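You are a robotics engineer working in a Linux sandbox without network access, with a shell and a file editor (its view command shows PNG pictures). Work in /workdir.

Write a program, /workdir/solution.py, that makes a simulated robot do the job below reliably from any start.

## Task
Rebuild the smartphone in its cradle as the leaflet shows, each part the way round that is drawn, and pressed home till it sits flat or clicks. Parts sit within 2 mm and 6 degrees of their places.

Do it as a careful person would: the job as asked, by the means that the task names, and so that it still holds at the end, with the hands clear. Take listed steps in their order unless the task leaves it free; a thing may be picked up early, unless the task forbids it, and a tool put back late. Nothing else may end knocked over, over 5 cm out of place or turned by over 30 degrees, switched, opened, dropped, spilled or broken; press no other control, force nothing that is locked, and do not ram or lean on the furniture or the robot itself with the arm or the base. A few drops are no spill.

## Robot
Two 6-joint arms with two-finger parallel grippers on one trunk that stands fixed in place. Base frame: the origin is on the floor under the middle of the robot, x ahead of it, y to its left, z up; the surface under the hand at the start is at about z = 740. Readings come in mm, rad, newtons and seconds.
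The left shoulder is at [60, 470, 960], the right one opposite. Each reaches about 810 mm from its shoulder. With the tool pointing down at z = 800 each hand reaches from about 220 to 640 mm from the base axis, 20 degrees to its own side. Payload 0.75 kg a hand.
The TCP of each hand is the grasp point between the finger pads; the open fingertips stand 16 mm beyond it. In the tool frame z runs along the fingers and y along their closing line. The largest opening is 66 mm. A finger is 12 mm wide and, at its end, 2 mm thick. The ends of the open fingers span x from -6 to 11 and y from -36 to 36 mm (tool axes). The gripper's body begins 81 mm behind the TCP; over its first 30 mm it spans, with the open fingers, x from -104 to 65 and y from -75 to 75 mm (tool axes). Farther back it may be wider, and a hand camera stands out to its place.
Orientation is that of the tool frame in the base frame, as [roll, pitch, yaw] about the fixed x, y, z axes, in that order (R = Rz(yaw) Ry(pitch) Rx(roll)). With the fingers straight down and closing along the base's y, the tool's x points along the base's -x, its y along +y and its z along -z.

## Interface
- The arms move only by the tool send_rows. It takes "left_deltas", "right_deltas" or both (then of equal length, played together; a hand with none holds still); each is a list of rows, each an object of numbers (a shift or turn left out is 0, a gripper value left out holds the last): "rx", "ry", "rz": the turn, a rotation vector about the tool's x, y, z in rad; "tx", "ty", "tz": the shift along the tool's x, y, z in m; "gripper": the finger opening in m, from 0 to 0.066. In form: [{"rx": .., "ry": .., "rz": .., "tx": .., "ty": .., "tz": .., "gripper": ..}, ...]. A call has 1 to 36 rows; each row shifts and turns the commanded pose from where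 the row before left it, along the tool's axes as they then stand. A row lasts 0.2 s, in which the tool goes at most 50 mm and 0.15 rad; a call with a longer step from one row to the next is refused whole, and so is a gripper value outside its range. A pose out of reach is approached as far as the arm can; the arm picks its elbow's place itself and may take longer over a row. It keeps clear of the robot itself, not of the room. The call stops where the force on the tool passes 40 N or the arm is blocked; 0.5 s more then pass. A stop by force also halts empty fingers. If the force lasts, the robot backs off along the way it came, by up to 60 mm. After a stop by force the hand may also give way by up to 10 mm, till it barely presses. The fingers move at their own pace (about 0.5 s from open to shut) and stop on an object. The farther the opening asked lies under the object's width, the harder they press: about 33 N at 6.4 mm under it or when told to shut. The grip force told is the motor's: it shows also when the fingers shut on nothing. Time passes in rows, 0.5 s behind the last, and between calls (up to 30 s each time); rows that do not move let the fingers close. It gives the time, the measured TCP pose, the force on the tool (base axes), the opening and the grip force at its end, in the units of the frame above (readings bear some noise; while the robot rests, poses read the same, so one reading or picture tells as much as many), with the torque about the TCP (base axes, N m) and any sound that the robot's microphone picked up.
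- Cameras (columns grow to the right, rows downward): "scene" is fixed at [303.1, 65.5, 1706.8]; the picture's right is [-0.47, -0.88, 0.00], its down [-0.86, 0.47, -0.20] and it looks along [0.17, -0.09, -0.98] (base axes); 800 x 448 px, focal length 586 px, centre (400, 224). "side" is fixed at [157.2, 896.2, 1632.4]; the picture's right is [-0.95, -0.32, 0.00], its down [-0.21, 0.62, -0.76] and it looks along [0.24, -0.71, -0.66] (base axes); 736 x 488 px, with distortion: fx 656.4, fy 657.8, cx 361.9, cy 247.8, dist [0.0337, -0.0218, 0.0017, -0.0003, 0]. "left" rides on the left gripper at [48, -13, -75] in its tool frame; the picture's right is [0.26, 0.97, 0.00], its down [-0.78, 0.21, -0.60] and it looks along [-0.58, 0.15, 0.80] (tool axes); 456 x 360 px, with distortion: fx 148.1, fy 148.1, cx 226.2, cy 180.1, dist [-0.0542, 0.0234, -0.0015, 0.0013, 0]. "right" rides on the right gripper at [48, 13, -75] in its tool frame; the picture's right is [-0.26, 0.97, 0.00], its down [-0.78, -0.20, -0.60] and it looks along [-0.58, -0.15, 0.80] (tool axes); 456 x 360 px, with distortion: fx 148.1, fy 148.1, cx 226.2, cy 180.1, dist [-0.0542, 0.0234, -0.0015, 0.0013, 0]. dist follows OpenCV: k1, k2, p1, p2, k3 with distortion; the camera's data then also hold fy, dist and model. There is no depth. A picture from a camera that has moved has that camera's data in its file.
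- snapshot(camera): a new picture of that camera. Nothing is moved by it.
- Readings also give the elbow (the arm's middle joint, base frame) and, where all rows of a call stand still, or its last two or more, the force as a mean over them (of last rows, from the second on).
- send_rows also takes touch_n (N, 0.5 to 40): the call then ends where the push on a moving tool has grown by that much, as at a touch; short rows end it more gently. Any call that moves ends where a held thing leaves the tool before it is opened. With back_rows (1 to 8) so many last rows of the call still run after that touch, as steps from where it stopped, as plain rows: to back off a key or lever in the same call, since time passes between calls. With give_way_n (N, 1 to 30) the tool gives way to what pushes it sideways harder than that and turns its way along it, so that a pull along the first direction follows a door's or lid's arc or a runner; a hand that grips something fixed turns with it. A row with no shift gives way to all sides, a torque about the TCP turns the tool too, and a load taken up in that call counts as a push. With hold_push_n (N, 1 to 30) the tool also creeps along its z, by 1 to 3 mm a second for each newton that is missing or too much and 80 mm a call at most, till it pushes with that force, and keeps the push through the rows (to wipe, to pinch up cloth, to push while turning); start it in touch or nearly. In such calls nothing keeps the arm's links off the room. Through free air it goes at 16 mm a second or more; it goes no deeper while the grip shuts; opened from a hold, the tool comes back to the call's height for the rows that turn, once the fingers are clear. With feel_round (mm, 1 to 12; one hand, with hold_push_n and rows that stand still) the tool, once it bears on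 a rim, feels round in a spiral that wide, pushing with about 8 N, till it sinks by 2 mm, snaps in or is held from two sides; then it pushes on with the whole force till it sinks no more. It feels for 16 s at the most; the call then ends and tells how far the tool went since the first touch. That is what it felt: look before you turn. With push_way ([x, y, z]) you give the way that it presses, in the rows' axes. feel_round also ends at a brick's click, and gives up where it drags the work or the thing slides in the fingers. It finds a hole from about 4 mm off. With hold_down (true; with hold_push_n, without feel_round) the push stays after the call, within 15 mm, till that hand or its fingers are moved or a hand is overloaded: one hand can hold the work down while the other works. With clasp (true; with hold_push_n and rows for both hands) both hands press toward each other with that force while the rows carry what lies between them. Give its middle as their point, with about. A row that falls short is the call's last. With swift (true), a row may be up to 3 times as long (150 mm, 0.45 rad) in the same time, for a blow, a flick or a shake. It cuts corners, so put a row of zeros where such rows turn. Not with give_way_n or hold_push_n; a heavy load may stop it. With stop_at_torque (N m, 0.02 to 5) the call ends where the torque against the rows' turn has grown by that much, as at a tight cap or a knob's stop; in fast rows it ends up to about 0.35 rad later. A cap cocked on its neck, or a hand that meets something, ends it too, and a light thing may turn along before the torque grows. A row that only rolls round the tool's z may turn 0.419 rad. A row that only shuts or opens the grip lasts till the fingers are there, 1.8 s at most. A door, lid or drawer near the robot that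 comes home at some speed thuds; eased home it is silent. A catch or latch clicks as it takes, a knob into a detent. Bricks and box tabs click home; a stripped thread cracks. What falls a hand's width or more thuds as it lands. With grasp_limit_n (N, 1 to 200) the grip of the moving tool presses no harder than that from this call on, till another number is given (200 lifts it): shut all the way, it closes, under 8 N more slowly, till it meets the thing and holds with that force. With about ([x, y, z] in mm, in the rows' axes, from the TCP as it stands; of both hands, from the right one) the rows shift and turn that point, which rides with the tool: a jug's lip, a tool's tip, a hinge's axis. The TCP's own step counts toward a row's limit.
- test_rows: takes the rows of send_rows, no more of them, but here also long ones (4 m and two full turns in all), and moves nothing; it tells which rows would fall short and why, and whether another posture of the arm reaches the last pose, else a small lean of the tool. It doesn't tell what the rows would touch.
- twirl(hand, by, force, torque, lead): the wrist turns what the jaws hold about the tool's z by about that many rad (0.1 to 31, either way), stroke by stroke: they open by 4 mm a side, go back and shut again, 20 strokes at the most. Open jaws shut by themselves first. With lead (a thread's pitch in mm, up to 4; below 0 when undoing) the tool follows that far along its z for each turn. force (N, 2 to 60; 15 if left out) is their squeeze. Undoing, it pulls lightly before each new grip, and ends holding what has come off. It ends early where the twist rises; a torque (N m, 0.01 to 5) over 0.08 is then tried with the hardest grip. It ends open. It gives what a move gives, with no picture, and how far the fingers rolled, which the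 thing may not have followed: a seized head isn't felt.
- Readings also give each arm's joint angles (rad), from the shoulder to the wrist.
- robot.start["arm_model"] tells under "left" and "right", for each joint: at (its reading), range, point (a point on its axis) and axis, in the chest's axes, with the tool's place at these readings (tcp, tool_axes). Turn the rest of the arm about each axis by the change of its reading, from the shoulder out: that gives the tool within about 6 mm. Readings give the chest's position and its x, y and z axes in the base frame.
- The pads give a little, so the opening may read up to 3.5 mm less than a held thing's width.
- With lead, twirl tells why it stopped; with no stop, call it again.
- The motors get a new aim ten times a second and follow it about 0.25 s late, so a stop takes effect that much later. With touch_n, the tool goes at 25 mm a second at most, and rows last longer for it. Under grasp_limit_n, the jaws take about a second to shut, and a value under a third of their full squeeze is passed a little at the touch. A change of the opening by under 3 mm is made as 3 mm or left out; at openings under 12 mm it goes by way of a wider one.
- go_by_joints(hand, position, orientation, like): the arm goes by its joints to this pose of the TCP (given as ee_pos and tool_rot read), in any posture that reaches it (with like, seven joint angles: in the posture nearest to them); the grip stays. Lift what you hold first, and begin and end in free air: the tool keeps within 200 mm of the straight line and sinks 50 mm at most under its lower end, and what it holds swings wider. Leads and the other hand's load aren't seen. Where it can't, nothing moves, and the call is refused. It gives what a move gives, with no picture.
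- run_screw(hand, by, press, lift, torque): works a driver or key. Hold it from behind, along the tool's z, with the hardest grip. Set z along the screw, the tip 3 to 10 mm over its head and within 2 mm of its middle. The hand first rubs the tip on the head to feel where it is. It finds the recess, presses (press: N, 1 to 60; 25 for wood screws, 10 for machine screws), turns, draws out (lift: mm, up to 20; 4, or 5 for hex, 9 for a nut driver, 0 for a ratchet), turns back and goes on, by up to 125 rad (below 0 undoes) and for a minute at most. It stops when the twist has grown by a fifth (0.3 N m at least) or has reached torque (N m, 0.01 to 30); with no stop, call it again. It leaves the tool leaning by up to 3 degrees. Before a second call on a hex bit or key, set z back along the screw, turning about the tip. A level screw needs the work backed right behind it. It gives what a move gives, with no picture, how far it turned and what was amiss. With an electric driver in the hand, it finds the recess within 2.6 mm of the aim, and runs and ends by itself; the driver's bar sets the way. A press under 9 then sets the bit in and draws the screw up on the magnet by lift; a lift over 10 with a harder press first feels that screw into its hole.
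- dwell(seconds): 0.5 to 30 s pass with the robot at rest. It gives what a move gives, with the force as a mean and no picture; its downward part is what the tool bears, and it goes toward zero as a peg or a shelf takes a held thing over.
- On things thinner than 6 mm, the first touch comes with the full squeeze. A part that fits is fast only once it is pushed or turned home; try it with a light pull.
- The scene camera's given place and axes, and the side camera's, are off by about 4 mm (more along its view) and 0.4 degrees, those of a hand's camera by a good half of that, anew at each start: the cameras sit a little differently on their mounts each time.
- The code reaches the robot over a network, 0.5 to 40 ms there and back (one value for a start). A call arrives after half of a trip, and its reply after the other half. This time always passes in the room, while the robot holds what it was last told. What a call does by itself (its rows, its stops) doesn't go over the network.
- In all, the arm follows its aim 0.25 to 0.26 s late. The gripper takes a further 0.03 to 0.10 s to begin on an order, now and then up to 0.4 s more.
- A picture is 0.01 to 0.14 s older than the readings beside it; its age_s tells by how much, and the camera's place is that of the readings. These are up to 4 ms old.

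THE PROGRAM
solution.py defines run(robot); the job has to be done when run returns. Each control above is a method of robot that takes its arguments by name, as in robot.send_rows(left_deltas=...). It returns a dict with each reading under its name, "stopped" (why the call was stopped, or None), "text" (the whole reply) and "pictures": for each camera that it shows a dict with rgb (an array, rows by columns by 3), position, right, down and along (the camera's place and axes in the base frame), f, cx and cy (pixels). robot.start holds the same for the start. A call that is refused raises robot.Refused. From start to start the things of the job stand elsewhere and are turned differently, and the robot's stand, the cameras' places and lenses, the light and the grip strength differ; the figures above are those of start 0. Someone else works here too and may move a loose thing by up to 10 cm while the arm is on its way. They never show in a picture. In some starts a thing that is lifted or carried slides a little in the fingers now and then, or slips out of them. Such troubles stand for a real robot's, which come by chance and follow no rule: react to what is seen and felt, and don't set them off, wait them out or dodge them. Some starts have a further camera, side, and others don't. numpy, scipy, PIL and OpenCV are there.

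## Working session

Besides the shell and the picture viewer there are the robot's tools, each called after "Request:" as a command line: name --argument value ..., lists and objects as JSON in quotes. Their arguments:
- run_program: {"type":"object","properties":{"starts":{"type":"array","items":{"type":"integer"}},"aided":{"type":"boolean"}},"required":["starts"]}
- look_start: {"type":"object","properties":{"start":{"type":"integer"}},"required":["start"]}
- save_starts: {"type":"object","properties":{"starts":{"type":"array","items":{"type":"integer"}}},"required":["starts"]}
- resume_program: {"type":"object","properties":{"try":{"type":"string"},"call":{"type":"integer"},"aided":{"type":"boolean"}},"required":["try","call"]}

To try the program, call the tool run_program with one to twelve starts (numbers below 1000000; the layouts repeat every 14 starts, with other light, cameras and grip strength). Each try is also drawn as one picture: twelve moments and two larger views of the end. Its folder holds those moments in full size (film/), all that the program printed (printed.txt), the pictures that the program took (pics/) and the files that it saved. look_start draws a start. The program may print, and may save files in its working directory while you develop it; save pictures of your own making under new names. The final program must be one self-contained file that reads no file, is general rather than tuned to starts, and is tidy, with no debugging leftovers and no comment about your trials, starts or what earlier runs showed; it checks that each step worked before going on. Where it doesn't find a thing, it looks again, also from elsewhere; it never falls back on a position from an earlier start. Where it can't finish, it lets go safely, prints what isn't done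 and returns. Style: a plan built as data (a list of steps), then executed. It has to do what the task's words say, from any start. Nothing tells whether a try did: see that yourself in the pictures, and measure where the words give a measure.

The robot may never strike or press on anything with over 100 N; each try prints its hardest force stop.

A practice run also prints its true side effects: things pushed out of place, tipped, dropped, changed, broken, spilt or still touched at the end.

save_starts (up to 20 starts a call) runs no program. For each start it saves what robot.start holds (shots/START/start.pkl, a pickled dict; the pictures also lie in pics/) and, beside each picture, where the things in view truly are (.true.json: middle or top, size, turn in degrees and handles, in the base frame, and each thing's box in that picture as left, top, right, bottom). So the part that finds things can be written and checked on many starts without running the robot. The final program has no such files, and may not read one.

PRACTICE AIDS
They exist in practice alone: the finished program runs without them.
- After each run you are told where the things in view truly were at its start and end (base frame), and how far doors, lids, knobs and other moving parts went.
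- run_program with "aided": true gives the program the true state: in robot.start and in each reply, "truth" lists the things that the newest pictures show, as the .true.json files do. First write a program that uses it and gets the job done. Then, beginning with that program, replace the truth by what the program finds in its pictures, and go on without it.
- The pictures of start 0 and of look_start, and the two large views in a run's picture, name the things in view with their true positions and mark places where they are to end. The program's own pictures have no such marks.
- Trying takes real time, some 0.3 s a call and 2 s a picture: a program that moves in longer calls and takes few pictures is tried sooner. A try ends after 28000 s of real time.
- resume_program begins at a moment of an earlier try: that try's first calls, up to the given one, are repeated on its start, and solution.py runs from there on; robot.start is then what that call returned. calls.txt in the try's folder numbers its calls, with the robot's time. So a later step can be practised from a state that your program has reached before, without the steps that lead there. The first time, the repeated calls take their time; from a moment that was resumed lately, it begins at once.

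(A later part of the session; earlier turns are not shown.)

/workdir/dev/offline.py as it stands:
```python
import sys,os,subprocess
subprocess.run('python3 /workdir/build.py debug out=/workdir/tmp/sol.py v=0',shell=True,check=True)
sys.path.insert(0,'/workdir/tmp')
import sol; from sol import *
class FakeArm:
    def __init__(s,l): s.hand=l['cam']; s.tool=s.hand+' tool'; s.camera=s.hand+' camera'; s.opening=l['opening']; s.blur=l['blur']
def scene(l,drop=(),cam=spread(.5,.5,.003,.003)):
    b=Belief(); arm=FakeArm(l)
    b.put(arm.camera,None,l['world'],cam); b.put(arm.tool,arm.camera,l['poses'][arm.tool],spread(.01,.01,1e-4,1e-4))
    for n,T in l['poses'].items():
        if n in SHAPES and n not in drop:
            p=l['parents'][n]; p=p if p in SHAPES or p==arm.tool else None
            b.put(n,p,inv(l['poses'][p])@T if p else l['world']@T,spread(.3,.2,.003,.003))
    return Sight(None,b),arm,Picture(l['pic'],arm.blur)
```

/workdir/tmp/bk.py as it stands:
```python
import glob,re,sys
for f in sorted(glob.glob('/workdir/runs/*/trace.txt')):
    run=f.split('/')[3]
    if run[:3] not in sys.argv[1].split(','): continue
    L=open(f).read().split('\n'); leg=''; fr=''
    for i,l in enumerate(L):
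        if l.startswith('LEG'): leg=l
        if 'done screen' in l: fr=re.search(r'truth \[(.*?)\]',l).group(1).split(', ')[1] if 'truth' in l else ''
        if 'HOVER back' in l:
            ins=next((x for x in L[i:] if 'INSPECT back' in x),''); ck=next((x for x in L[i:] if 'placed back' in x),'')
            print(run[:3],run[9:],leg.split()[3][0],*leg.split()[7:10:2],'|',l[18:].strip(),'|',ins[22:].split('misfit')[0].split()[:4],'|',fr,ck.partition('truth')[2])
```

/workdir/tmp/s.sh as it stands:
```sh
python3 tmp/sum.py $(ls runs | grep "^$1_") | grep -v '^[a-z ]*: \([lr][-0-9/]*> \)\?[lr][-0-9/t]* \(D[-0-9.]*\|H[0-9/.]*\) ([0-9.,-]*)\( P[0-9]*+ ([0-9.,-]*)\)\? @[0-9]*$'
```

Request:
run_program --starts '[112,113,114,115,116,117,118,119,120,121,122,123]' --aided true

```text
start 112: the program ran to its end; ended at 1259 s after 723 calls; force stops 0; side effects: none; picture: runs/092_start112/film.png
truly, at the start (base frame, mm): screen frame middle [553.0, 212.0, 756.0], turned -92.0 degrees; earpiece middle [559.0, -226.0, 755.0], turned -86.0 degrees; loudspeaker middle [496.0, -106.0, 756.0], turned -86.0 degrees; vibration unit middle [504.0, -230.0, 756.0], turned -86.0 degrees; main board middle [416.0, 217.0, 755.0], turned -92.0 degrees; flat battery pack middle [420.0, 307.0, 756.0], turned -92.0 degrees; main camera middle [551.0, -102.0, 756.0], turned -86.0 degrees; wide camera middle [555.0, -164.0, 756.0], turned -86.0 degrees; charging socket block middle [500.0, -168.0, 756.0], turned -86.0 degrees; chip shield middle [443.0, -137.0, 754.0], turned -86.0 degrees; card reader middle [447.0, -207.0, 754.0], turned -86.0 degrees; board cover middle [385.0, -131.0, 754.0], turned -86.0 degrees; speaker cover middle [391.0, -220.0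, 754.0], turned -86.0 degrees; back cover middle [399.0, 62.0, 744.0], turned 5.0 degrees; module mat middle [470.0, -170.0, 746.0], turned -86.0 degrees; wide parts mat middle [503.0, 259.0, 746.0], turned -92.0 degrees
truly, at the end (base frame, mm): screen frame middle [540.0, 45.0, 761.0], turned -90.0 degrees; earpiece middle [596.0, 28.0, 764.0], turned -90.0 degrees; vibration unit middle [488.0, 24.0, 765.0], turned -90.0 degrees; main board middle [572.0, 45.0, 764.0], turned -90.0 degrees; flat battery pack middle [528.0, 45.0, 765.0], turned -90.0 degrees; wide camera middle [595.0, 48.0, 765.0], turned -91.0 degrees; charging socket block middle [488.0, 40.0, 765.0], turned -90.0 degrees; chip shield middle [572.0, 57.0, 766.0], turned -92.0 degrees; card reader middle [572.0, 31.0, 766.0], turned -90.0 degrees; speaker cover middle [488.0, 45.0, 768.0], turned -89.0 degrees; back cover middle [540.0, 45.0, 766.0], turned -90.0 degrees; wide plug middle [355.0, -458.0, 744.0], turned -90.0 degrees; wide parts mat middle [503.0, 259.0, 746.0], turned -92.0 degrees; charging lead middle [266.0, -511.0, 742.0]; module mat middle [470.0, -170.0, 746.0], turned -86.0 degrees; narrow plug middle [355.0, -562.0, 744.0], turned -90.0 degrees
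FINISHED
END calls 723 pictures 192 cpu 131

start 113: the program ran to its end; ended at 1197 s after 718 calls; force stops 0; side effects: none; picture: runs/092_start113/film.png
truly, at the start (base frame, mm): screen frame middle [525.0, 181.0, 756.0], turned -90.0 degrees; earpiece middle [600.0, -229.0, 755.0], turned -86.0 degrees; loudspeaker middle [536.0, -109.0, 756.0], turned -86.0 degrees; vibration unit middle [545.0, -233.0, 756.0], turned -86.0 degrees; main board middle [388.0, 181.0, 755.0], turned -90.0 degrees; flat battery pack middle [388.0, 271.0, 756.0], turned -90.0 degrees; main camera middle [591.0, -105.0, 756.0], turned -86.0 degrees; wide camera middle [595.0, -167.0, 756.0], turned -86.0 degrees; charging socket block middle [540.0, -171.0, 756.0], turned -86.0 degrees; chip shield middle [483.0, -140.0, 754.0], turned -86.0 degrees; card reader middle [488.0, -210.0, 754.0], turned -86.0 degrees; board cover middle [425.0, -134.0, 754.0], turned -86.0 degrees; speaker cover middle [432.0, -224.0, 754.0], turned -86.0 degrees; back cover middle [562.0, 311.0, 750.0], turned 135.0 degrees; wide parts mat middle [473.0, 226.0, 746.0], turned -90.0 degrees; module mat middle [510.0, -173.0, 746.0], turned -86.0 degrees
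truly, at the end (base frame, mm): screen frame middle [540.0, 45.0, 761.0], turned -90.0 degrees; earpiece middle [596.0, 27.0, 764.0], turned -90.0 degrees; loudspeaker middle [489.0, 60.0, 765.0], turned -90.0 degrees; vibration unit middle [489.0, 23.0, 765.0], turned -90.0 degrees; main board middle [572.0, 45.0, 764.0], turned -90.0 degrees; flat battery pack middle [529.0, 45.0, 765.0], turned -90.0 degrees; main camera middle [594.0, 65.0, 766.0], turned -90.0 degrees; wide camera middle [595.0, 48.0, 765.0], turned -90.0 degrees; charging socket block middle [489.0, 39.0, 765.0], turned -92.0 degrees; chip shield middle [572.0, 56.0, 766.0], turned -92.0 degrees; card reader middle [572.0, 31.0, 766.0], turned -89.0 degrees; board cover middle [572.0, 45.0, 768.0], turned -90.0 degrees; speaker cover middle [489.0, 45.0, 768.0], turned -89.0 degrees; back cover middle [540.0, 45.0, 766.0], turned -90.0 degrees; wide plug middle [354.0, -458.0, 744.0], turned -90.0 degrees; wide parts mat middle [473.0, 226.0, 746.0], turned -90.0 degrees
FINISHED
END calls 718 pictures 175 cpu 112

start 114: the program ran to its end; ended at 1055 s after 647 calls; force stops 0; side effects: none; picture: runs/092_start114/film.png
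truly, at the start (base frame, mm): screen frame middle [552.0, 103.0, 756.0], turned -78.0 degrees; earpiece middle [548.0, -359.0, 755.0], turned -104.0 degrees; loudspeaker middle [526.0, -225.0, 756.0], turned -104.0 degrees; vibration unit middle [495.0, -345.0, 756.0], turned -104.0 degrees; main board middle [418.0, 75.0, 755.0], turned -78.0 degrees; flat battery pack middle [400.0, 163.0, 756.0], turned -78.0 degrees; main camera middle [579.0, -239.0, 756.0], turned -104.0 degrees; wide camera middle [564.0, -299.0, 756.0], turned -104.0 degrees; charging socket block middle [510.0, -285.0, 756.0], turned -104.0 degrees; chip shield middle [466.0, -238.0, 754.0], turned -104.0 degrees; card reader middle [448.0, -306.0, 754.0], turned -104.0 degrees; board cover middle [413.0, -214.0, 754.0], turned -104.0 degrees; speaker cover middle [391.0, -301.0, 754.0], turned -104.0 degrees; back cover middle [525.0, 219.0, 750.0], turned -93.0 degrees; wide parts mat middle [492.0, 136.0, 746.0], turned -78.0 degrees; module mat middle [481.0, -278.0, 746.0], turned -104.0 degrees
truly, at the end (base frame, mm): screen frame middle [540.0, -55.0, 761.0], turned -90.0 degrees; earpiece middle [596.0, -72.0, 764.0], turned -90.0 degrees; loudspeaker middle [488.0, -40.0, 765.0], turned -90.0 degrees; vibration unit middle [488.0, -77.0, 765.0], turned -90.0 degrees; main board middle [572.0, -55.0, 764.0], turned -90.0 degrees; flat battery pack middle [528.0, -55.0, 765.0], turned -90.0 degrees; main camera middle [594.0, -35.0, 766.0], turned -91.0 degrees; wide camera middle [595.0, -52.0, 765.0], turned -92.0 degrees; charging socket block middle [488.0, -61.0, 765.0], turned -91.0 degrees; chip shield middle [572.0, -43.0, 766.0], turned -90.0 degrees; card reader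 middle [572.0, -69.0, 766.0], turned -91.0 degrees; board cover middle [572.0, -55.0, 768.0], turned -91.0 degrees; speaker cover middle [488.0, -55.0, 768.0], turned -90.0 degrees; back cover middle [540.0, -55.0, 766.0], turned -90.0 degrees; power button middle [385.0, 470.0, 754.0], turned -90.0 degrees; module mat middle [481.0, -278.0, 746.0], turned -104.0 degrees
FINISHED
END calls 647 pictures 170 cpu 116

start 115: the program ran to its end; ended at 1366 s after 826 calls; force stops 0; side effects: none; picture: runs/092_start115/film.png
truly, at the start (base frame, mm): screen frame middle [570.0, 210.0, 756.0], turned -80.0 degrees; earpiece middle [604.0, -277.0, 755.0], turned -97.0 degrees; loudspeaker middle [564.0, -147.0, 756.0], turned -97.0 degrees; vibration unit middle [549.0, -270.0, 756.0], turned -97.0 degrees; main board middle [435.0, 186.0, 755.0], turned -80.0 degrees; flat battery pack middle [419.0, 274.0, 756.0], turned -80.0 degrees; main camera middle [619.0, -154.0, 756.0], turned -97.0 degrees; wide camera middle [611.0, -216.0, 756.0], turned -97.0 degrees; charging socket block middle [557.0, -209.0, 756.0], turned -97.0 degrees; chip shield middle [506.0, -167.0, 754.0], turned -97.0 degrees; card reader middle [498.0, -237.0, 754.0], turned -97.0 degrees; board cover middle [451.0, -151.0, 754.0], turned -97.0 degrees; speaker cover middle [440.0, -240.0, 754.0], turned -97.0 degrees; back cover middle [595.0, 354.0, 748.0], turned 80.0 degrees; module mat middle [527.0, -205.0, 746.0], turned -97.0 degrees; wide parts mat middle [510.0, 245.0, 746.0], turned -80.0 degrees
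truly, at the end (base frame, mm): screen frame middle [540.0, 45.0, 761.0], turned -90.0 degrees; earpiece middle [596.0, 27.0, 764.0], turned -90.0 degrees; loudspeaker middle [489.0, 61.0, 765.0], turned -90.0 degrees; vibration unit middle [488.0, 24.0, 765.0], turned -90.0 degrees; main board middle [572.0, 45.0, 764.0], turned -90.0 degrees; flat battery pack middle [529.0, 45.0, 765.0], turned -90.0 degrees; main camera middle [594.0, 65.0, 766.0], turned -90.0 degrees; wide camera middle [595.0, 48.0, 765.0], turned -88.0 degrees; charging socket block middle [488.0, 39.0, 765.0], turned -90.0 degrees; chip shield middle [572.0, 57.0, 766.0], turned -92.0 degrees; card reader middle [572.0, 31.0, 766.0], turned -90.0 degrees; board cover middle [572.0, 45.0, 768.0], turned -90.0 degrees; speaker cover middle [489.0, 45.0, 768.0], turned -90.0 degrees; back cover middle [540.0, 45.0, 766.0], turned -90.0 degrees; wide plug middle [354.0, -458.0, 744.0], turned -90.0 degrees; wide parts mat middle [510.0, 245.0, 746.0], turned -80.0 degrees
FINISHED
END calls 826 pictures 204 cpu 129

start 116: the program ran to its end; ended at 1079 s after 649 calls; force stops 0; side effects: none; picture: runs/092_start116/film.png
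truly, at the start (base frame, mm): screen frame middle [570.0, 149.0, 756.0], turned -84.0 degrees; earpiece middle [553.0, -305.0, 755.0], turned -104.0 degrees; loudspeaker middle [530.0, -172.0, 756.0], turned -104.0 degrees; vibration unit middle [500.0, -292.0, 756.0], turned -104.0 degrees; main board middle [434.0, 136.0, 755.0], turned -84.0 degrees; flat battery pack middle [425.0, 225.0, 756.0], turned -84.0 degrees; main camera middle [583.0, -185.0, 756.0], turned -104.0 degrees; wide camera middle [568.0, -245.0, 756.0], turned -104.0 degrees; charging socket block middle [515.0, -232.0, 756.0], turned -104.0 degrees; chip shield middle [470.0, -184.0, 754.0], turned -104.0 degrees; card reader middle [453.0, -252.0, 754.0], turned -104.0 degrees; board cover middle [417.0, -161.0, 754.0], turned -104.0 degrees; speaker cover middle [395.0, -248.0, 754.0], turned -104.0 degrees; back cover middle [534.0, 320.0, 748.0], turned 64.0 degrees; module mat middle [486.0, -224.0, 746.0], turned -104.0 degrees; wide plug middle [354.0, -508.0, 744.0], turned -90.0 degrees
truly, at the end (base frame, mm): screen frame middle [540.0, -5.0, 761.0], turned -90.0 degrees; earpiece middle [596.0, -22.0, 764.0], turned -90.0 degrees; loudspeaker middle [489.0, 11.0, 765.0], turned -90.0 degrees; vibration unit middle [489.0, -26.0, 765.0], turned -90.0 degrees; main board middle [572.0, -5.0, 764.0], turned -90.0 degrees; flat battery pack middle [529.0, -4.0, 765.0], turned -90.0 degrees; main camera middle [594.0, 15.0, 766.0], turned -90.0 degrees; wide camera middle [595.0, -2.0, 765.0], turned -90.0 degrees; charging socket block middle [489.0, -10.0, 765.0], turned -91.0 degrees; chip shield middle [572.0, 7.0, 766.0], turned -92.0 degrees; card reader middle [572.0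, -19.0, 766.0], turned -90.0 degrees; board cover middle [572.0, -5.0, 768.0], turned -91.0 degrees; speaker cover middle [489.0, -5.0, 768.0], turned -91.0 degrees; back cover middle [540.0, -5.0, 766.0], turned -90.0 degrees; module mat middle [486.0, -224.0, 746.0], turned -104.0 degrees; wide plug middle [354.0, -508.0, 744.0], turned -90.0 degrees
FINISHED
END calls 649 pictures 166 cpu 115

start 117: the program ran to its end; ended at 1181 s after 719 calls; force stops 0; side effects: none; picture: runs/092_start117/film.png
truly, at the start (base frame, mm): screen frame middle [545.0, 153.0, 756.0], turned -80.0 degrees; earpiece middle [625.0, -315.0, 755.0], turned -86.0 degrees; loudspeaker middle [562.0, -195.0, 756.0], turned -86.0 degrees; vibration unit middle [570.0, -318.0, 756.0], turned -86.0 degrees; main board middle [410.0, 129.0, 755.0], turned -80.0 degrees; flat battery pack middle [394.0, 217.0, 756.0], turned -80.0 degrees; main camera middle [616.0, -191.0, 756.0], turned -86.0 degrees; wide camera middle [621.0, -253.0, 756.0], turned -86.0 degrees; charging socket block middle [566.0, -257.0, 756.0], turned -86.0 degrees; chip shield middle [509.0, -226.0, 754.0], turned -86.0 degrees; card reader middle [514.0, -295.0, 754.0], turned -86.0 degrees; board cover middle [451.0, -220.0, 754.0], turned -86.0 degrees; speaker cover middle [457.0, -309.0, 754.0], turned -86.0 degrees; back cover middle [559.0, 280.0, 750.0], turned 121.0 degrees; wide parts mat middle [485.0, 188.0, 746.0], turned -80.0 degrees; module mat middle [536.0, -259.0, 746.0], turned -86.0 degrees
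truly, at the end (base frame, mm): screen frame middle [540.0, -55.0, 761.0], turned -90.0 degrees; earpiece middle [596.0, -72.0, 764.0], turned -90.0 degrees; loudspeaker middle [489.0, -39.0, 765.0], turned -90.0 degrees; vibration unit middle [489.0, -76.0, 765.0], turned -89.0 degrees; main board middle [572.0, -55.0, 764.0], turned -90.0 degrees; flat battery pack middle [529.0, -55.0, 765.0], turned -90.0 degrees; main camera middle [594.0, -35.0, 766.0], turned -90.0 degrees; wide camera middle [595.0, -52.0, 765.0], turned -89.0 degrees; charging socket block middle [488.0, -60.0, 765.0], turned -90.0 degrees; chip shield middle [572.0, -43.0, 766.0], turned -90.0 degrees; card reader middle [572.0, -69.0, 766.0], turned -90.0 degrees; board cover middle [572.0, -55.0, 768.0], turned -90.0 degrees; speaker cover middle [488.0, -55.0, 768.0], turned -90.0 degrees; back cover middle [540.0, -55.0, 766.0], turned -90.0 degrees; power button middle [385.0, 470.0, 754.0], turned -90.0 degrees; top cap middle [444.0, 505.0, 751.0], turned -90.0 degrees
FINISHED
END calls 719 pictures 173 cpu 123

start 118: the program ran to its end; ended at 1432 s after 833 calls; force stops 0; side effects: none; picture: runs/092_start118/film.png
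truly, at the start (base frame, mm): screen frame middle [540.0, 188.0, 756.0], turned -101.0 degrees; earpiece middle [575.0, -265.0, 755.0], turned -100.0 degrees; loudspeaker middle [542.0, -134.0, 756.0], turned -100.0 degrees; vibration unit middle [521.0, -256.0, 756.0], turned -100.0 degrees; main board middle [405.0, 215.0, 755.0], turned -101.0 degrees; flat battery pack middle [423.0, 303.0, 756.0], turned -101.0 degrees; main camera middle [596.0, -143.0, 756.0], turned -100.0 degrees; wide camera middle [585.0, -204.0, 756.0], turned -100.0 degrees; charging socket block middle [531.0, -195.0, 756.0], turned -100.0 degrees; chip shield middle [483.0, -151.0, 754.0], turned -100.0 degrees; card reader middle [471.0, -220.0, 754.0], turned -100.0 degrees; board cover middle [428.0, -131.0, 754.0], turned -100.0 degrees; speaker cover middle [413.0, -220.0, 754.0], turned -100.0 degrees; back cover middle [523.0, 305.0, 750.0], turned -15.0 degrees; module mat middle [501.0, -190.0, 746.0], turned -100.0 degrees; wide plug middle [354.0, -458.0, 744.0], turned -90.0 degrees
truly, at the end (base frame, mm): screen frame middle [540.0, 45.0, 761.0], turned -90.0 degrees; loudspeaker middle [488.0, 60.0, 765.0], turned -90.0 degrees; main board middle [572.0, 45.0, 764.0], turned -90.0 degrees; flat battery pack middle [529.0, 45.0, 765.0], turned -90.0 degrees; main camera middle [594.0, 64.0, 766.0], turned -90.0 degrees; wide camera middle [595.0, 48.0, 765.0], turned -92.0 degrees; charging socket block middle [489.0, 39.0, 765.0], turned -90.0 degrees; chip shield middle [572.0, 56.0, 766.0], turned -91.0 degrees; card reader middle [572.0, 31.0, 766.0], turned -91.0 degrees; board cover middle [572.0, 45.0, 768.0], turned -91.0 degrees; speaker cover middle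 [489.0, 45.0, 768.0], turned -91.0 degrees; back cover middle [540.0, 45.0, 766.0], turned -90.0 degrees; wide plug middle [354.0, -458.0, 744.0], turned -90.0 degrees; wide parts mat middle [498.0, 242.0, 746.0], turned -101.0 degrees; module mat middle [501.0, -190.0, 746.0], turned -100.0 degrees; charging lead middle [266.0, -511.0, 742.0]
FINISHED
END calls 833 pictures 198 cpu 141

start 119: the program ran to its end; ended at 1576 s after 967 calls; force stops 0; side effects: none; picture: runs/092_start119/film.png
truly, at the start (base frame, mm): screen frame middle [565.0, 200.0, 756.0], turned -94.0 degrees; earpiece middle [579.0, -274.0, 755.0], turned -95.0 degrees; loudspeaker middle [535.0, -146.0, 756.0], turned -95.0 degrees; vibration unit middle [524.0, -270.0, 756.0], turned -95.0 degrees; main board middle [429.0, 211.0, 755.0], turned -94.0 degrees; flat battery pack middle [436.0, 300.0, 756.0], turned -94.0 degrees; main camera middle [590.0, -151.0, 756.0], turned -95.0 degrees; wide camera middle [584.0, -213.0, 756.0], turned -95.0 degrees; charging socket block middle [529.0, -208.0, 756.0], turned -95.0 degrees; chip shield middle [478.0, -168.0, 754.0], turned -95.0 degrees; card reader middle [472.0, -238.0, 754.0], turned -95.0 degrees; board cover middle [422.0, -153.0, 754.0], turned -95.0 degrees; speaker cover middle [414.0, -243.0, 754.0], turned -95.0 degrees; back cover middle [496.0, 121.0, 750.0], turned -102.0 degrees; wide plug middle [354.0, -458.0, 744.0], turned -90.0 degrees; module mat middle [500.0, -205.0, 746.0], turned -95.0 degrees
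truly, at the end (base frame, mm): screen frame middle [540.0, 45.0, 761.0], turned -90.0 degrees; earpiece middle [596.0, 27.0, 764.0], turned -91.0 degrees; loudspeaker middle [489.0, 60.0, 765.0], turned -90.0 degrees; vibration unit middle [489.0, 23.0, 765.0], turned -90.0 degrees; main board middle [572.0, 45.0, 764.0], turned -90.0 degrees; flat battery pack middle [528.0, 45.0, 765.0], turned -90.0 degrees; main camera middle [594.0, 64.0, 766.0], turned -89.0 degrees; wide camera middle [595.0, 48.0, 765.0], turned -90.0 degrees; charging socket block middle [489.0, 39.0, 765.0], turned -90.0 degrees; chip shield middle [572.0, 56.0, 766.0], turned -92.0 degrees; card reader middle [572.0, 31.0, 766.0], turned -90.0 degrees; board cover middle [572.0, 45.0, 768.0], turned -86.0 degrees; speaker cover middle [489.0, 45.0, 768.0], turned -90.0 degrees; back cover middle [540.0, 45.0, 766.0], turned -90.0 degrees; wide plug middle [354.0, -458.0, 744.0], turned -90.0 degrees; module mat middle [500.0, -205.0, 746.0], turned -95.0 degrees
FINISHED
END calls 967 pictures 222 cpu 145

start 120: the program ran to its end; ended at 1121 s after 681 calls; force stops 0; side effects: none; picture: runs/092_start120/film.png
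truly, at the start (base frame, mm): screen frame middle [553.0, 155.0, 756.0], turned -75.0 degrees; earpiece middle [607.0, -311.0, 755.0], turned -93.0 degrees; loudspeaker middle [559.0, -184.0, 756.0], turned -93.0 degrees; vibration unit middle [553.0, -308.0, 756.0], turned -93.0 degrees; main board middle [421.0, 120.0, 755.0], turned -75.0 degrees; flat battery pack middle [398.0, 207.0, 756.0], turned -75.0 degrees; main camera middle [614.0, -187.0, 756.0], turned -93.0 degrees; wide camera middle [611.0, -249.0, 756.0], turned -93.0 degrees; charging socket block middle [556.0, -246.0, 756.0], turned -93.0 degrees; chip shield middle [503.0, -208.0, 754.0], turned -93.0 degrees; card reader middle [499.0, -278.0, 754.0], turned -93.0 degrees; board cover middle [446.0, -195.0, 754.0], turned -93.0 degrees; speaker cover middle [442.0, -285.0, 754.0], turned -93.0 degrees; back cover middle [510.0, 272.0, 750.0], turned 53.0 degrees; wide parts mat middle [491.0, 185.0, 746.0], turned -75.0 degrees; module mat middle [526.0, -244.0, 746.0], turned -93.0 degrees
truly, at the end (base frame, mm): screen frame middle [540.0, -55.0, 761.0], turned -90.0 degrees; earpiece middle [596.0, -72.0, 764.0], turned -90.0 degrees; loudspeaker middle [488.0, -39.0, 765.0], turned -90.0 degrees; vibration unit middle [488.0, -76.0, 765.0], turned -89.0 degrees; main board middle [572.0, -54.0, 764.0], turned -90.0 degrees; flat battery pack middle [529.0, -55.0, 765.0], turned -90.0 degrees; main camera middle [594.0, -35.0, 766.0], turned -91.0 degrees; wide camera middle [595.0, -52.0, 765.0], turned -92.0 degrees; charging socket block middle [489.0, -60.0, 765.0], turned -91.0 degrees; chip shield middle [572.0, -43.0, 766.0], turned -90.0 degrees; card reader middle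 [572.0, -68.0, 766.0], turned -91.0 degrees; board cover middle [572.0, -55.0, 768.0], turned -91.0 degrees; speaker cover middle [489.0, -55.0, 768.0], turned -91.0 degrees; back cover middle [540.0, -55.0, 766.0], turned -90.0 degrees; top cap middle [444.0, 505.0, 751.0], turned -90.0 degrees; module mat middle [526.0, -244.0, 746.0], turned -93.0 degrees
FINISHED
END calls 681 pictures 170 cpu 121

start 121: the program ran to its end; ended at 1271 s after 764 calls; force stops 0; side effects: none; picture: runs/092_start121/film.png
truly, at the start (base frame, mm): screen frame middle [531.0, 227.0, 756.0], turned -88.0 degrees; earpiece middle [579.0, -154.0, 755.0], turned -87.0 degrees; loudspeaker middle [518.0, -33.0, 756.0], turned -87.0 degrees; vibration unit middle [524.0, -157.0, 756.0], turned -87.0 degrees; main board middle [394.0, 222.0, 755.0], turned -88.0 degrees; flat battery pack middle [391.0, 312.0, 756.0], turned -88.0 degrees; main camera middle [573.0, -30.0, 756.0], turned -87.0 degrees; wide camera middle [576.0, -92.0, 756.0], turned -87.0 degrees; charging socket block middle [521.0, -95.0, 756.0], turned -87.0 degrees; chip shield middle [464.0, -63.0, 754.0], turned -87.0 degrees; card reader middle [468.0, -133.0, 754.0], turned -87.0 degrees; board cover middle [407.0, -56.0, 754.0], turned -87.0 degrees; speaker cover middle [412.0, -146.0, 754.0], turned -87.0 degrees; back cover middle [514.0, 391.0, 749.0], turned -15.0 degrees; module mat middle [491.0, -96.0, 746.0], turned -87.0 degrees; wide parts mat middle [477.0, 270.0, 746.0], turned -88.0 degrees
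truly, at the end (base frame, mm): screen frame middle [540.0, 95.0, 761.0], turned -90.0 degrees; earpiece middle [596.0, 77.0, 764.0], turned -89.0 degrees; loudspeaker middle [489.0, 110.0, 765.0], turned -90.0 degrees; vibration unit middle [489.0, 73.0, 765.0], turned -90.0 degrees; main board middle [572.0, 94.0, 764.0], turned -90.0 degrees; flat battery pack middle [529.0, 95.0, 765.0], turned -90.0 degrees; main camera middle [594.0, 114.0, 766.0], turned -90.0 degrees; wide camera middle [595.0, 98.0, 765.0], turned -90.0 degrees; charging socket block middle [488.0, 89.0, 765.0], turned -91.0 degrees; chip shield middle [572.0, 106.0, 766.0], turned -92.0 degrees; board cover middle [572.0, 95.0, 768.0], turned -90.0 degrees; back cover middle [540.0, 95.0, 766.0], turned -90.0 degrees; wide plug middle [354.0, -408.0, 744.0], turned -90.0 degrees; wide parts mat middle [477.0, 270.0, 746.0], turned -88.0 degrees; charging lead middle [266.0, -461.0, 742.0]; narrow plug middle [355.0, -512.0, 744.0], turned -90.0 degrees
FINISHED
END calls 764 pictures 195 cpu 134

start 122: the program ran to its end; ended at 1106 s after 661 calls; force stops 0; side effects: none; picture: runs/092_start122/film.png
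truly, at the start (base frame, mm): screen frame middle [550.0, 207.0, 756.0], turned -69.0 degrees; earpiece middle [535.0, -189.0, 755.0], turned -98.0 degrees; loudspeaker middle [499.0, -58.0, 756.0], turned -98.0 degrees; vibration unit middle [481.0, -181.0, 756.0], turned -98.0 degrees; main board middle [421.0, 159.0, 755.0], turned -69.0 degrees; flat battery pack middle [390.0, 244.0, 756.0], turned -69.0 degrees; main camera middle [553.0, -66.0, 756.0], turned -98.0 degrees; wide camera middle [544.0, -128.0, 756.0], turned -98.0 degrees; charging socket block middle [490.0, -120.0, 756.0], turned -98.0 degrees; chip shield middle [440.0, -77.0, 754.0], turned -98.0 degrees; card reader middle [430.0, -146.0, 754.0], turned -98.0 degrees; board cover middle [385.0, -59.0, 754.0], turned -98.0 degrees; speaker cover middle [373.0, -148.0, 754.0], turned -98.0 degrees; back cover middle [519.0, 349.0, 750.0], turned -104.0 degrees; wide parts mat middle [485.0, 231.0, 746.0], turned -69.0 degrees; module mat middle [460.0, -115.0, 746.0], turned -98.0 degrees
truly, at the end (base frame, mm): screen frame middle [540.0, 45.0, 761.0], turned -90.0 degrees; earpiece middle [596.0, 27.0, 764.0], turned -90.0 degrees; loudspeaker middle [489.0, 60.0, 765.0], turned -90.0 degrees; vibration unit middle [488.0, 23.0, 765.0], turned -90.0 degrees; main board middle [572.0, 45.0, 764.0], turned -90.0 degrees; flat battery pack middle [529.0, 45.0, 765.0], turned -90.0 degrees; main camera middle [594.0, 65.0, 766.0], turned -90.0 degrees; wide camera middle [595.0, 48.0, 765.0], turned -90.0 degrees; charging socket block middle [489.0, 39.0, 765.0], turned -90.0 degrees; chip shield middle [572.0, 56.0, 766.0], turned -91.0 degrees; card reader middle [572.0, 31.0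, 766.0], turned -92.0 degrees; board cover middle [572.0, 45.0, 768.0], turned -90.0 degrees; speaker cover middle [489.0, 45.0, 768.0], turned -90.0 degrees; back cover middle [540.0, 45.0, 766.0], turned -90.0 degrees; wide plug middle [354.0, -458.0, 744.0], turned -90.0 degrees; wide parts mat middle [485.0, 231.0, 746.0], turned -69.0 degrees
FINISHED
END calls 661 pictures 172 cpu 114

start 123: the program ran to its end; ended at 1382 s after 802 calls; force stops 0; side effects: none; picture: runs/092_start123/film.png
truly, at the start (base frame, mm): screen frame middle [533.0, 211.0, 756.0], turned -79.0 degrees; earpiece middle [618.0, -237.0, 755.0], turned -80.0 degrees; loudspeaker middle [542.0, -124.0, 756.0], turned -80.0 degrees; vibration unit middle [564.0, -246.0, 756.0], turned -80.0 degrees; main board middle [398.0, 185.0, 755.0], turned -79.0 degrees; flat battery pack middle [381.0, 274.0, 756.0], turned -79.0 degrees; main camera middle [596.0, -115.0, 756.0], turned -80.0 degrees; wide camera middle [607.0, -176.0, 756.0], turned -80.0 degrees; charging socket block middle [553.0, -185.0, 756.0], turned -80.0 degrees; chip shield middle [493.0, -161.0, 754.0], turned -80.0 degrees; card reader middle [505.0, -230.0, 754.0], turned -80.0 degrees; board cover middle [435.0, -161.0, 754.0], turned -80.0 degrees; speaker cover middle [451.0, -250.0, 754.0], turned -80.0 degrees; back cover middle [471.0, 386.0, 748.0], turned 10.0 degrees; wide parts mat middle [473.0, 245.0, 746.0], turned -79.0 degrees; module mat middle [523.0, -191.0, 746.0], turned -80.0 degrees
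truly, at the end (base frame, mm): screen frame middle [540.0, 45.0, 761.0], turned -90.0 degrees; earpiece middle [596.0, 27.0, 764.0], turned -89.0 degrees; loudspeaker middle [488.0, 61.0, 765.0], turned -90.0 degrees; vibration unit middle [489.0, 24.0, 765.0], turned -90.0 degrees; main board middle [572.0, 45.0, 764.0], turned -90.0 degrees; flat battery pack middle [529.0, 45.0, 765.0], turned -90.0 degrees; main camera middle [594.0, 65.0, 766.0], turned -90.0 degrees; wide camera middle [595.0, 48.0, 765.0], turned -89.0 degrees; charging socket block middle [489.0, 39.0, 765.0], turned -89.0 degrees; chip shield middle [572.0, 57.0, 766.0], turned -92.0 degrees; card reader middle [572.0, 31.0, 766.0], turned -91.0 degrees; board cover middle [572.0, 45.0, 768.0], turned -90.0 degrees; speaker cover middle [489.0, 45.0, 768.0], turned -90.0 degrees; back cover middle [540.0, 45.0, 766.0], turned -90.0 degrees; wide plug middle [354.0, -458.0, 744.0], turned -90.0 degrees; wide parts mat middle [473.0, 245.0, 746.0], turned -79.0 degrees
FINISHED
END calls 802 pictures 191 cpu 134
```

```bash
cd /workdir; sh tmp/s.sh 092 | cut -c1-260; python3 tmp/bk.py 092; grep -h "done board cover\|done chip\|done card" runs/092_start119/trace.txt; grep "board cover" runs/092_start119/trace.txt | grep -E "^CK|INSPECT|PRESSED|HOVER"
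```

```text
== 092_start112
 FINISHED END calls 723 pictures 192 cpu 131
== 092_start113
 FINISHED END calls 718 pictures 175 cpu 112
== 092_start114
battery: l0/28> r0/28t0 found r0/10t0 D-0.5 (0.2,0.5) @477
 FINISHED END calls 647 pictures 170 cpu 116
== 092_start115
charging : r90/36t0 H1/0.0 (0.3,1.7) P17- (0.6,1.3) P12+ (0.3,0.6) @349
speaker c: r0/36t2 H0/0.0 (2.1,1.2)s2 P32- (3.4,-0.7) l0/28t0 H2/0.0 (0.4,0.7)s2 P17+ (0.6,0.1) @647
back cove: l1/10t0 H0/0.0 (1.1,6.5)[y0 t6] l0/28> (0.4,0.8) @776
 FINISHED END calls 826 pictures 204 cpu 129
== 092_start116
wide came: r0/36t16 H0/4.4 (0.2,1.4) P17- (0.3,1.3) P7+ (0.4,0.4) @133
 FINISHED END calls 649 pictures 166 cpu 115
== 092_start117
battery: l0/28> <stopped  (): the held thing left t> DROP@479 found l0/28> r0/28t0 D-0.3 (0.2,0.6) @536
 FINISHED END calls 719 pictures 173 cpu 123
== 092_start118
wide came: r0/28> l0/36t0 H4/0.0 (0.4,1.3) P17- (0.8,1.6) P12+ (0.3,0.1) @176
main boar: l0/28t0 <stopped  (): the held thing left t> DROP@374 found l0/28t0 D-0.1 (0.3,-0.1) @408
board cov: r0/28> l0/36t0 <stopped  (): the held thing left t> DROP@685 found l0/36t0 <stopped  (): the held thing left t> DROP@701 found l-90/28> l0/36t0 H5/0.0 (0.6,1.1) P17+ (0.4,0.0) @778
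 FINISHED END calls 833 pictures 198 cpu 141
== 092_start119
wide came: r0/28> l0/36t0 H2/0.0 (0.6,1.5) P17- (0.7,1.6) P12+ (0.2,0.1) @174
main boar: l0/28t0 <stopped  (): the held thing left t> DROP@378 found l0/28t0 MISS13 l0/20t0 MISS-5 l0/20t0 MISS-4 l0/20t0 MISS-4 l-9/35t4 MISS-4 l-9/35t6 MISS-5 l0/20t4 MISS-4 l0/20t4 MISS-5 l0/20t4 D0.4 (0.4,0.3) @593
board cov: r0/28> l0/36t0 <stopped  (): the held thing left t> DROP@870 found l0/36t0 MISS-4 P17+ (2.0,0.4) @901
back cove: l0/28t0 l180/28> l0/28t0 H3/0.0 (0.6,0.5) P22+ (0.9,-0.9) @966
 FINISHED END calls 967 pictures 222 cpu 145
== 092_start120
 FINISHED END calls 681 pictures 170 cpu 121
== 092_start121
main boar: l0/28t0 <stopped  (): the held thing left t> DROP@366 found l-90/28> l0/28t0 D-0.3 (0.3,0.1) @418
speaker c: r0/28> l0/28t0 found l0/28t0 H2/0.0 (0.8,1.2) P17+ (0.8,-0.1) @635
  ? ear (2.6,1.2) l0/28t0 D-0.8 ear (0.4,-0.0) @725
 FINISHED END calls 764 pictures 195 cpu 134
== 092_start122
 FINISHED END calls 661 pictures 172 cpu 114
== 092_start123
screen fr: l0/28t0 <stopped  (): the held thing left t> DROP@24 found l0/28t0 H3/1.1 (0.1,0.2) @59
chip shie: r0/28> l0/28t0 found l90/-36> l-90/36t0 H4/0.0 (0.4,1.3) P12+ (0.3,0.1) @553
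battery: l0/28t0 BACKMOVED l0/28t0 <stopped  (): the held thing left t> DROP@573 found l0/28t0 D-0.3 (0.5,0.9) @609
  ? bat (0.6,1.0) @736
back cove: l0/28t0 l0/28t0 <stopped  (): the held thing left t> DROP@757 found l0/28t0 H1/0.0 (0.6,0.2) P22+ (0.3,-0.4) @801
 FINISHED END calls 802 pictures 191 cpu 134
092 112 l 0 28 | 0 lift 0.0 [ 0.24 -0.76  2.8 ] [-3.  3.  2.] | ['[', '0.29', '0.17', '-0.33'] | 45.0  [540.0, 45.0, 768.0] yaw -90.0 tilt 0 [763.0, 772.0]
092 113 l 0 28 | 0 lift 0.0 [-0.41 -0.19  2.14] [ 1.  3. -1.] | ['[', '1.06', '-0.21', '-0.27'] | 45.0  [541.0, 45.0, 768.0] yaw -90.0 tilt 0 [763.0, 772.0]
092 114 r 0 28 | 0 lift 0.0 [0.69 0.12 0.83] [ 0. -1.  2.] | ['[', '0.2', '0.01', '-0.07'] | -55.0  [540.0, -55.0, 768.0] yaw -90.0 tilt 0 [763.0, 772.0]
092 115 l 1 10 | 0 lift 0.0 [-0.5   1.11  3.8 ] [-70.   2.   0.] | ['[', '0.35', '0.79', '2.35'] | 45.0  [540.0, 46.0, 770.0] yaw -90.0 tilt 6 [762.0, 778.0]
092 115 l 0 28 | 1 lift 0.0 [-0.38  0.82  0.66] [ 3. -0.  1.] | ['[', '0.14', '0.77', '-0.29'] | 45.0  [540.0, 46.0, 768.0] yaw -90.0 tilt 0 [763.0, 772.0]
092 116 r 0 36 | 0 lift 0.0 [-0.68 -0.14  2.2 ] [-1.  1.  5.] | ['[', '0.48', '0.39', '-0.19'] | -5.0  [540.0, -5.0, 768.0] yaw -90.0 tilt 0 [763.0, 772.0]
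092 117 r 0 28 | 0 lift 0.0 [-1.11 -1.06  2.61] [-0.  1.  4.] | ['[', '0.13', '-0.19', '-0.11'] | -55.0  [540.0, -55.0, 768.0] yaw -90.0 tilt 0 [763.0, 772.0]
092 118 l 0 28 | 0 lift 0.0 [-0.83 -0.28  2.48] [ 0. -0. -0.] | ['[', '0.98', '-0.18', '-0.25'] | 45.0  [541.0, 45.0, 768.0] yaw -90.0 tilt 0 [763.0, 772.0]
092 119 l 0 28 | 3 lift 0.0 [-0.18 -0.35  1.75] [0. 1. 4.] | ['[-0.02', '-0.45', '-0.1', '9.79'] | 45.0  [540.0, 45.0, 768.0] yaw -90.0 tilt 0 [763.0, 772.0]
092 120 r 0 28 | 0 lift 0.0 [ 0.17 -0.01  1.84] [-1.  1. -6.] | ['[', '0.57', '0.42', '0.03'] | -55.0  [540.0, -54.0, 768.0] yaw -90.0 tilt 0 [763.0, 772.0]
092 121 l 0 28 | 0 lift 0.0 [-0.36  0.52  1.84] [ 5. -0. -4.] | ['[', '0.26', '-0.5', '-0.17'] | 95.0  [540.0, 95.0, 768.0] yaw -90.0 tilt 0 [763.0, 772.0]
092 122 l 0 28 | 0 lift 0.0 [-0.01  0.12  2.77] [ 1. -2. -1.] | ['[', '0.87', '-0.46', '-0.12'] | 45.0  [540.0, 45.0, 768.0] yaw -90.0 tilt 0 [763.0, 772.0]
092 123 l 0 28 | 1 lift 0.0 [-0.11  0.67  1.54] [-3. -1.  1.] | ['[', '0.08', '0.6', '-0.22'] | 45.0  [540.0, 46.0, 768.0] yaw -90.0 tilt 0 [763.0, 772.0]
CK 656 done card reader t=1086 truth [572.0, 31.0, 766.0] yaw -90.0 tilt 0 [764.0, 767.0]
CK 730 done chip shield t=1205 truth [572.0, 56.0, 766.0] yaw -92.0 tilt 0 [764.0, 767.0]
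CK 901 done board cover t=1476 truth [572.0, 45.0, 768.0] yaw -86.0 tilt 0 [768.0, 769.0]
CK 843 held board cover t=1387 truth [423.0, -150.0, 783.0] yaw -95.0 tilt 2 [781.0, 784.0]
CK 865 held board cover t=1422 truth [400.0, 12.0, 764.0] yaw -89.0 tilt 0 [764.0, 765.0]
CK 870 dropped board cover t=1430 truth [572.0, 45.0, 770.0] yaw -89.0 tilt 0 [769.0, 770.0]
  PRESSED board cover 17 True
  INSPECT board cover 3 [  0.06   0.12   0.16   3.53 -12.88  69.04] misfit [1.99 0.4 ]
CK 901 placed board cover t=1476 truth [572.0, 45.0, 768.0] yaw -86.0 tilt 0 [768.0, 769.0]
CK 901 done board cover t=1476 truth [572.0, 45.0, 768.0] yaw -86.0 tilt 0 [768.0, 769.0]
```

```bash
cd /workdir; cat tmp/crop.py; grep -nE "^CK|^LEG|INSPECT|PRESSED|NEWS|HOVER|DRAWN" runs/092_start121/trace.txt | sed -n '/done earpiece/,$p' | cut -c1-170 | awk 'NR<14 || /earpiece|board cover|speaker cover|dropped/' 
```

```text
import sys; sys.path.insert(0,'/workdir/dev')
from offline import *
import dbg
# crop.py RUN name half scale i j k
L=pickle.load(open(f'/workdir/runs/{sys.argv[1]}/log.pkl','rb')); n=sys.argv[2]; h=int(sys.argv[3]); k=float(sys.argv[4]); ims=[]
for i in map(int,sys.argv[5:]):
    l=L[i]; p=l['poses'][n][:3,3]; u,v=(p[:2]/p[2]*l['pic']['f']+(l['pic']['cx'],l['pic']['cy'])).astype(int)
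    im=cv2.copyMakeBorder(np.ascontiguousarray(l['pic']['rgb'][...,::-1]),h,h,h,h,cv2.BORDER_CONSTANT)[v:v+2*h,u:u+2*h]
    ims.append(dbg.label(cv2.resize(im,None,fx=k,fy=k,interpolation=cv2.INTER_CUBIC),f"{i} {l['cam'][0]} {l['tag']}"))
cv2.imwrite('/workdir/tmp/v.png',dbg.sheet(ims,1300))
204:CK 85 done earpiece t=146 truth [596.0, 78.0, 764.0] yaw -90.0 tilt 0 [762.0, 767.0]
205:LEG wide camera right cost 6.1 heading 0 lean 28 to [400.  20.   0.]
222:CK 96 held wide camera t=171 truth [576.0, -89.0, 781.0] yaw -87.0 tilt 1 [778.0, 784.0]
231:LEG wide camera left cost 0.0 heading 0 lean 28 tilt [0. 0.]
249:CK 114 held wide camera t=208 truth [396.0, 13.0, 770.0] yaw -90.0 tilt 1 [766.0, 773.0]
267:  HOVER wide camera 1 lift 0.6 [-0.02 -0.17  3.68] [ 0. -3.  6.]
284:  INSPECT wide camera 3 [ 0.04  0.06  0.98 -3.87 26.47  0.65] misfit [0.07 1.16]
285:CK 129 placed wide camera t=228 truth [595.0, 99.0, 766.0] yaw -90.0 tilt 0 [763.0, 769.0]
292:NEWS 238.9 ['heard: snap']
293:  PRESSED wide camera 17 True
309:  INSPECT wide camera 3 [ -0.19  -0.12   0.14  -4.46  17.43 -13.91] misfit [0.27 0.27]
310:CK 143 placed wide camera t=248 truth [595.0, 98.0, 765.0] yaw -90.0 tilt 0 [762.0, 768.0]
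311:CK 143 done wide camera t=248 truth [595.0, 98.0, 765.0] yaw -90.0 tilt 0 [762.0, 768.0]
438:  INSPECT earpiece 3 [-0.21 -0.07  0.05 16.58 35.79 -5.84] misfit [0.27 0.38]
439:CK 208 done earpiece t=355 truth [596.0, 77.0, 764.0] yaw -90.0 tilt 0 [762.0, 767.0]
734:CK 366 dropped main board t=627 truth [508.0, 150.0, 747.0] yaw -88.0 tilt 11 [740.0, 754.0]
1169:LEG speaker cover right cost 6.3 heading 0 lean 28 to [360.  40.   0.]
1185:CK 581 held speaker cover t=992 truth [412.0, -142.0, 783.0] yaw -87.0 tilt 2 [781.0, 784.0]
1194:LEG speaker cover left cost 0.0 heading 0 lean 28 tilt [0. 0.]
1244:LEG speaker cover left cost 4.0 heading 0 lean 28 tilt [0. 0.]
1263:CK 604 held speaker cover t=1031 truth [417.0, 54.0, 766.0] yaw -88.0 tilt 0 [765.0, 766.0]
1284:  HOVER speaker cover 2 lift 0.0 [-0.02  0.37  2.34] [-3.  2. -2.]
1301:  INSPECT speaker cover 3 [-0.73  0.14  0.7  -0.68 51.29  2.82] misfit [0.82 1.18]
1302:CK 621 placed speaker cover t=1056 truth [488.0, 96.0, 770.0] yaw -90.0 tilt 0 [769.0, 770.0]
1310:  PRESSED speaker cover 17 True
1326:  INSPECT speaker cover 3 [-0.74 -0.24 -0.46 -2.33 31.54  2.39] misfit [ 0.81 -0.11]
1327:CK 635 placed speaker cover t=1076 truth [488.0, 95.0, 768.0] yaw -90.0 tilt 0 [768.0, 769.0]
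1328:CK 635 done speaker cover t=1076 truth [488.0, 95.0, 768.0] yaw -90.0 tilt 0 [768.0, 769.0]
1346:LEG board cover left cost 0.0 heading 0 lean 28 tilt [0. 0.]
1363:CK 651 held board cover t=1102 truth [406.0, -59.0, 779.0] yaw -87.0 tilt 3 [777.0, 782.0]
1383:  HOVER board cover 2 lift 0.0 [0.22 0.2  2.53] [-1.  4.  1.]
1400:  INSPECT board cover 3 [-0.09 -0.08  1.11  2.6  -1.41 -2.46] misfit [0.16 1.2 ]
1401:CK 667 placed board cover t=1125 truth [572.0, 95.0, 770.0] yaw -90.0 tilt 0 [769.0, 770.0]
1409:  PRESSED board cover 17 True
1425:  INSPECT board cover 3 [-0.19 -0.12  0.05  1.07 -1.07 -3.74] misfit [0.29 0.09]
1426:CK 681 placed board cover t=1145 truth [572.0, 95.0, 768.0] yaw -90.0 tilt 0 [768.0, 769.0]
1427:CK 681 done board cover t=1145 truth [572.0, 95.0, 768.0] yaw -90.0 tilt 0 [768.0, 769.0]
1460:  INSPECT earpiece 3 [  -1.19   -0.43    0.23   86.03  -33.82 -148.65] misfit [2.57 1.16]
1461:LEG earpiece left cost 0.5 heading 0 lean 28 tilt [0. 0.]
1481:CK 704 held earpiece t=1182 truth [593.0, 76.0, 790.0] yaw -101.0 tilt 8 [786.0, 793.0]
1505:  DRAWN earpiece True corner [-0.24 -0.51 -0.32] [ -84. -167.   24.] worst [-0.75  0.24]
1522:  INSPECT earpiece 3 [ -0.14  -0.09  -0.32  27.38 -11.83  30.96] misfit [ 0.42 -0.02]
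1523:CK 725 placed earpiece t=1210 truth [596.0, 77.0, 764.0] yaw -90.0 tilt 0 [762.0, 767.0]
1524:CK 725 done earpiece t=1210 truth [596.0, 77.0, 764.0] yaw -90.0 tilt 0 [762.0, 767.0]
```

```bash
cd /workdir; sed -n '/dropped main board/,/done main board/p' runs/092_start119/trace.txt | grep -vE "^   see|picture|candidate|rough|   run|ends" | cut -c1-170 | head -70
```

```text
CK 378 dropped main board t=645 truth [480.0, 164.0, 754.0] yaw -93.0 tilt 14 [746.0, 763.0]
FOUND main board [480.27 157.64 748.96  -1.7    0.96  -9.53]
LEG main board left cost 9.7 heading 0 lean 28 tilt [0. 0.]
   OFFSET main board [ -87.87  122.99  -13.15  -54.38    3.4  -213.86]
   OFFSET main board [ -87.75  122.84  -10.91 -188.06   18.93 -208.75]
   shut [-0.1   3.34 -3.39] width 65.9 of 53
LEG main board left cost 6.0 heading 0 lean 20 tilt [0. 0.]
   OFFSET main board [ -86.08  125.97  -10.81 -212.31   17.7  -207.88]
   OFFSET main board [ -86.01  125.96  -10.58 -213.32   24.98 -208.36]
   at [-0.56  0.12 -1.51] opening 61
   shut [-0.88 -0.18 -0.64] width 48.2 of 53
LEG main board left cost 9.3 heading 0 lean 20 tilt [0. 0.]
   OFFSET main board [ -85.58  124.54  -10.09 -208.29   32.17 -217.67]
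   OFFSET main board [ -85.54  124.49  -10.06 -208.04   30.1  -215.69]
   at [-0.54  0.92 -1.37] opening 57
   shut [-0.78  0.68 -0.99] width 48.6 of 53
LEG main board left cost 12.0 heading 0 lean 20 tilt [0. 0.]
   OFFSET main board [ -85.36  122.01   -9.55 -204.82   33.28 -244.37]
   OFFSET main board [ -85.25  121.96   -9.43 -207.01   31.78 -242.52]
   at [-1.5   0.46 -2.12] opening 65
   shut [-3.51 -4.58 -0.49] width 49.0 of 53
LEG main board left cost 15.7 heading -9 lean 35 tilt [0. 4.]
   OFFSET main board [ -84.75  124.43   -9.83 -221.03   24.15 -231.08]
   OFFSET main board [ -84.77  124.4    -9.75 -218.41   27.88 -232.47]
   at [-0.21  0.85 -2.16] opening 66
   shut [ 0.85  5.3  -2.46] width 49.1 of 53
LEG main board left cost 19.6 heading -9 lean 35 tilt [0. 6.]
   OFFSET main board [ -83.98  127.34  -10.11 -220.53   25.55 -206.77]
   OFFSET main board [ -83.93  127.34  -10.19 -212.74   18.85 -203.45]
   at [-1.02  1.3  -3.2 ] opening 66
   shut [-0.23  3.57 -3.84] width 48.2 of 53
LEG main board left cost 18.6 heading 0 lean 20 tilt [0. 4.]
   OFFSET main board [ -82.44  128.71  -10.95 -184.11    9.76 -209.28]
   OFFSET main board [ -82.32  128.69  -10.86 -188.77   11.94 -208.47]
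   at [-1.29  0.52 -1.88] opening 61
   shut [-1.98 -0.71 -0.97] width 49.0 of 53
LEG main board left cost 21.6 heading 0 lean 20 tilt [0. 4.]
   OFFSET main board [ -82.36  127.86  -10.69 -178.6    14.22 -198.05]
   OFFSET main board [ -82.34  127.76  -10.64 -177.51   13.55 -196.29]
   at [-0.05  0.73 -1.95] opening 65
   shut [-1.53 -4.58 -0.52] width 48.2 of 53
LEG main board left cost 24.6 heading 0 lean 20 tilt [0. 4.]
   OFFSET main board [ -82.11  128.43  -10.66 -164.22   22.38 -200.06]
   OFFSET main board [ -82.12  128.35  -10.6  -170.92   23.33 -198.34]
   at [-0.76  0.23 -1.87] opening 66
   shut [-1.83 -0.32 -1.35] width 52.5 of 53
CK 573 held main board t=953 truth [493.0, 172.0, 776.0] yaw -101.0 tilt 10 [770.0, 783.0]
   OFFSET main board [  4.46   0.72  12.02 -29.35 -56.85  16.9 ]
   OFFSET main board [   1.09   -1.81    9.82  -39.48 -111.75   -1.72]
   push [-0.24  0.05 -2.04] [-27. -76.  -1.]
   push [-0.7  -0.69 -1.77] [-27. -72.   1.]
   push [-1.68 -0.43 -2.01] [-13. -70.  -0.]
   OFFSET main board [ -0.2   -0.27  -0.27 -14.99 -46.37  -3.52]
  DRAWN main board True corner [-0.08  0.24 -1.22] [-15. -46.  -4.] worst [-0.23  0.36]
   room 10
  INSPECT main board 3 [ 0.22 -0.36 -0.18 10.47 15.56  0.79] misfit [0.37 0.29]
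CK 593 placed main board t=982 truth [571.0, 44.0, 764.0] yaw -90.0 tilt 0 [762.0, 766.0]
CK 593 done main board t=982 truth [571.0, 44.0, 764.0] yaw -90.0 tilt 0 [762.0, 766.0]
```

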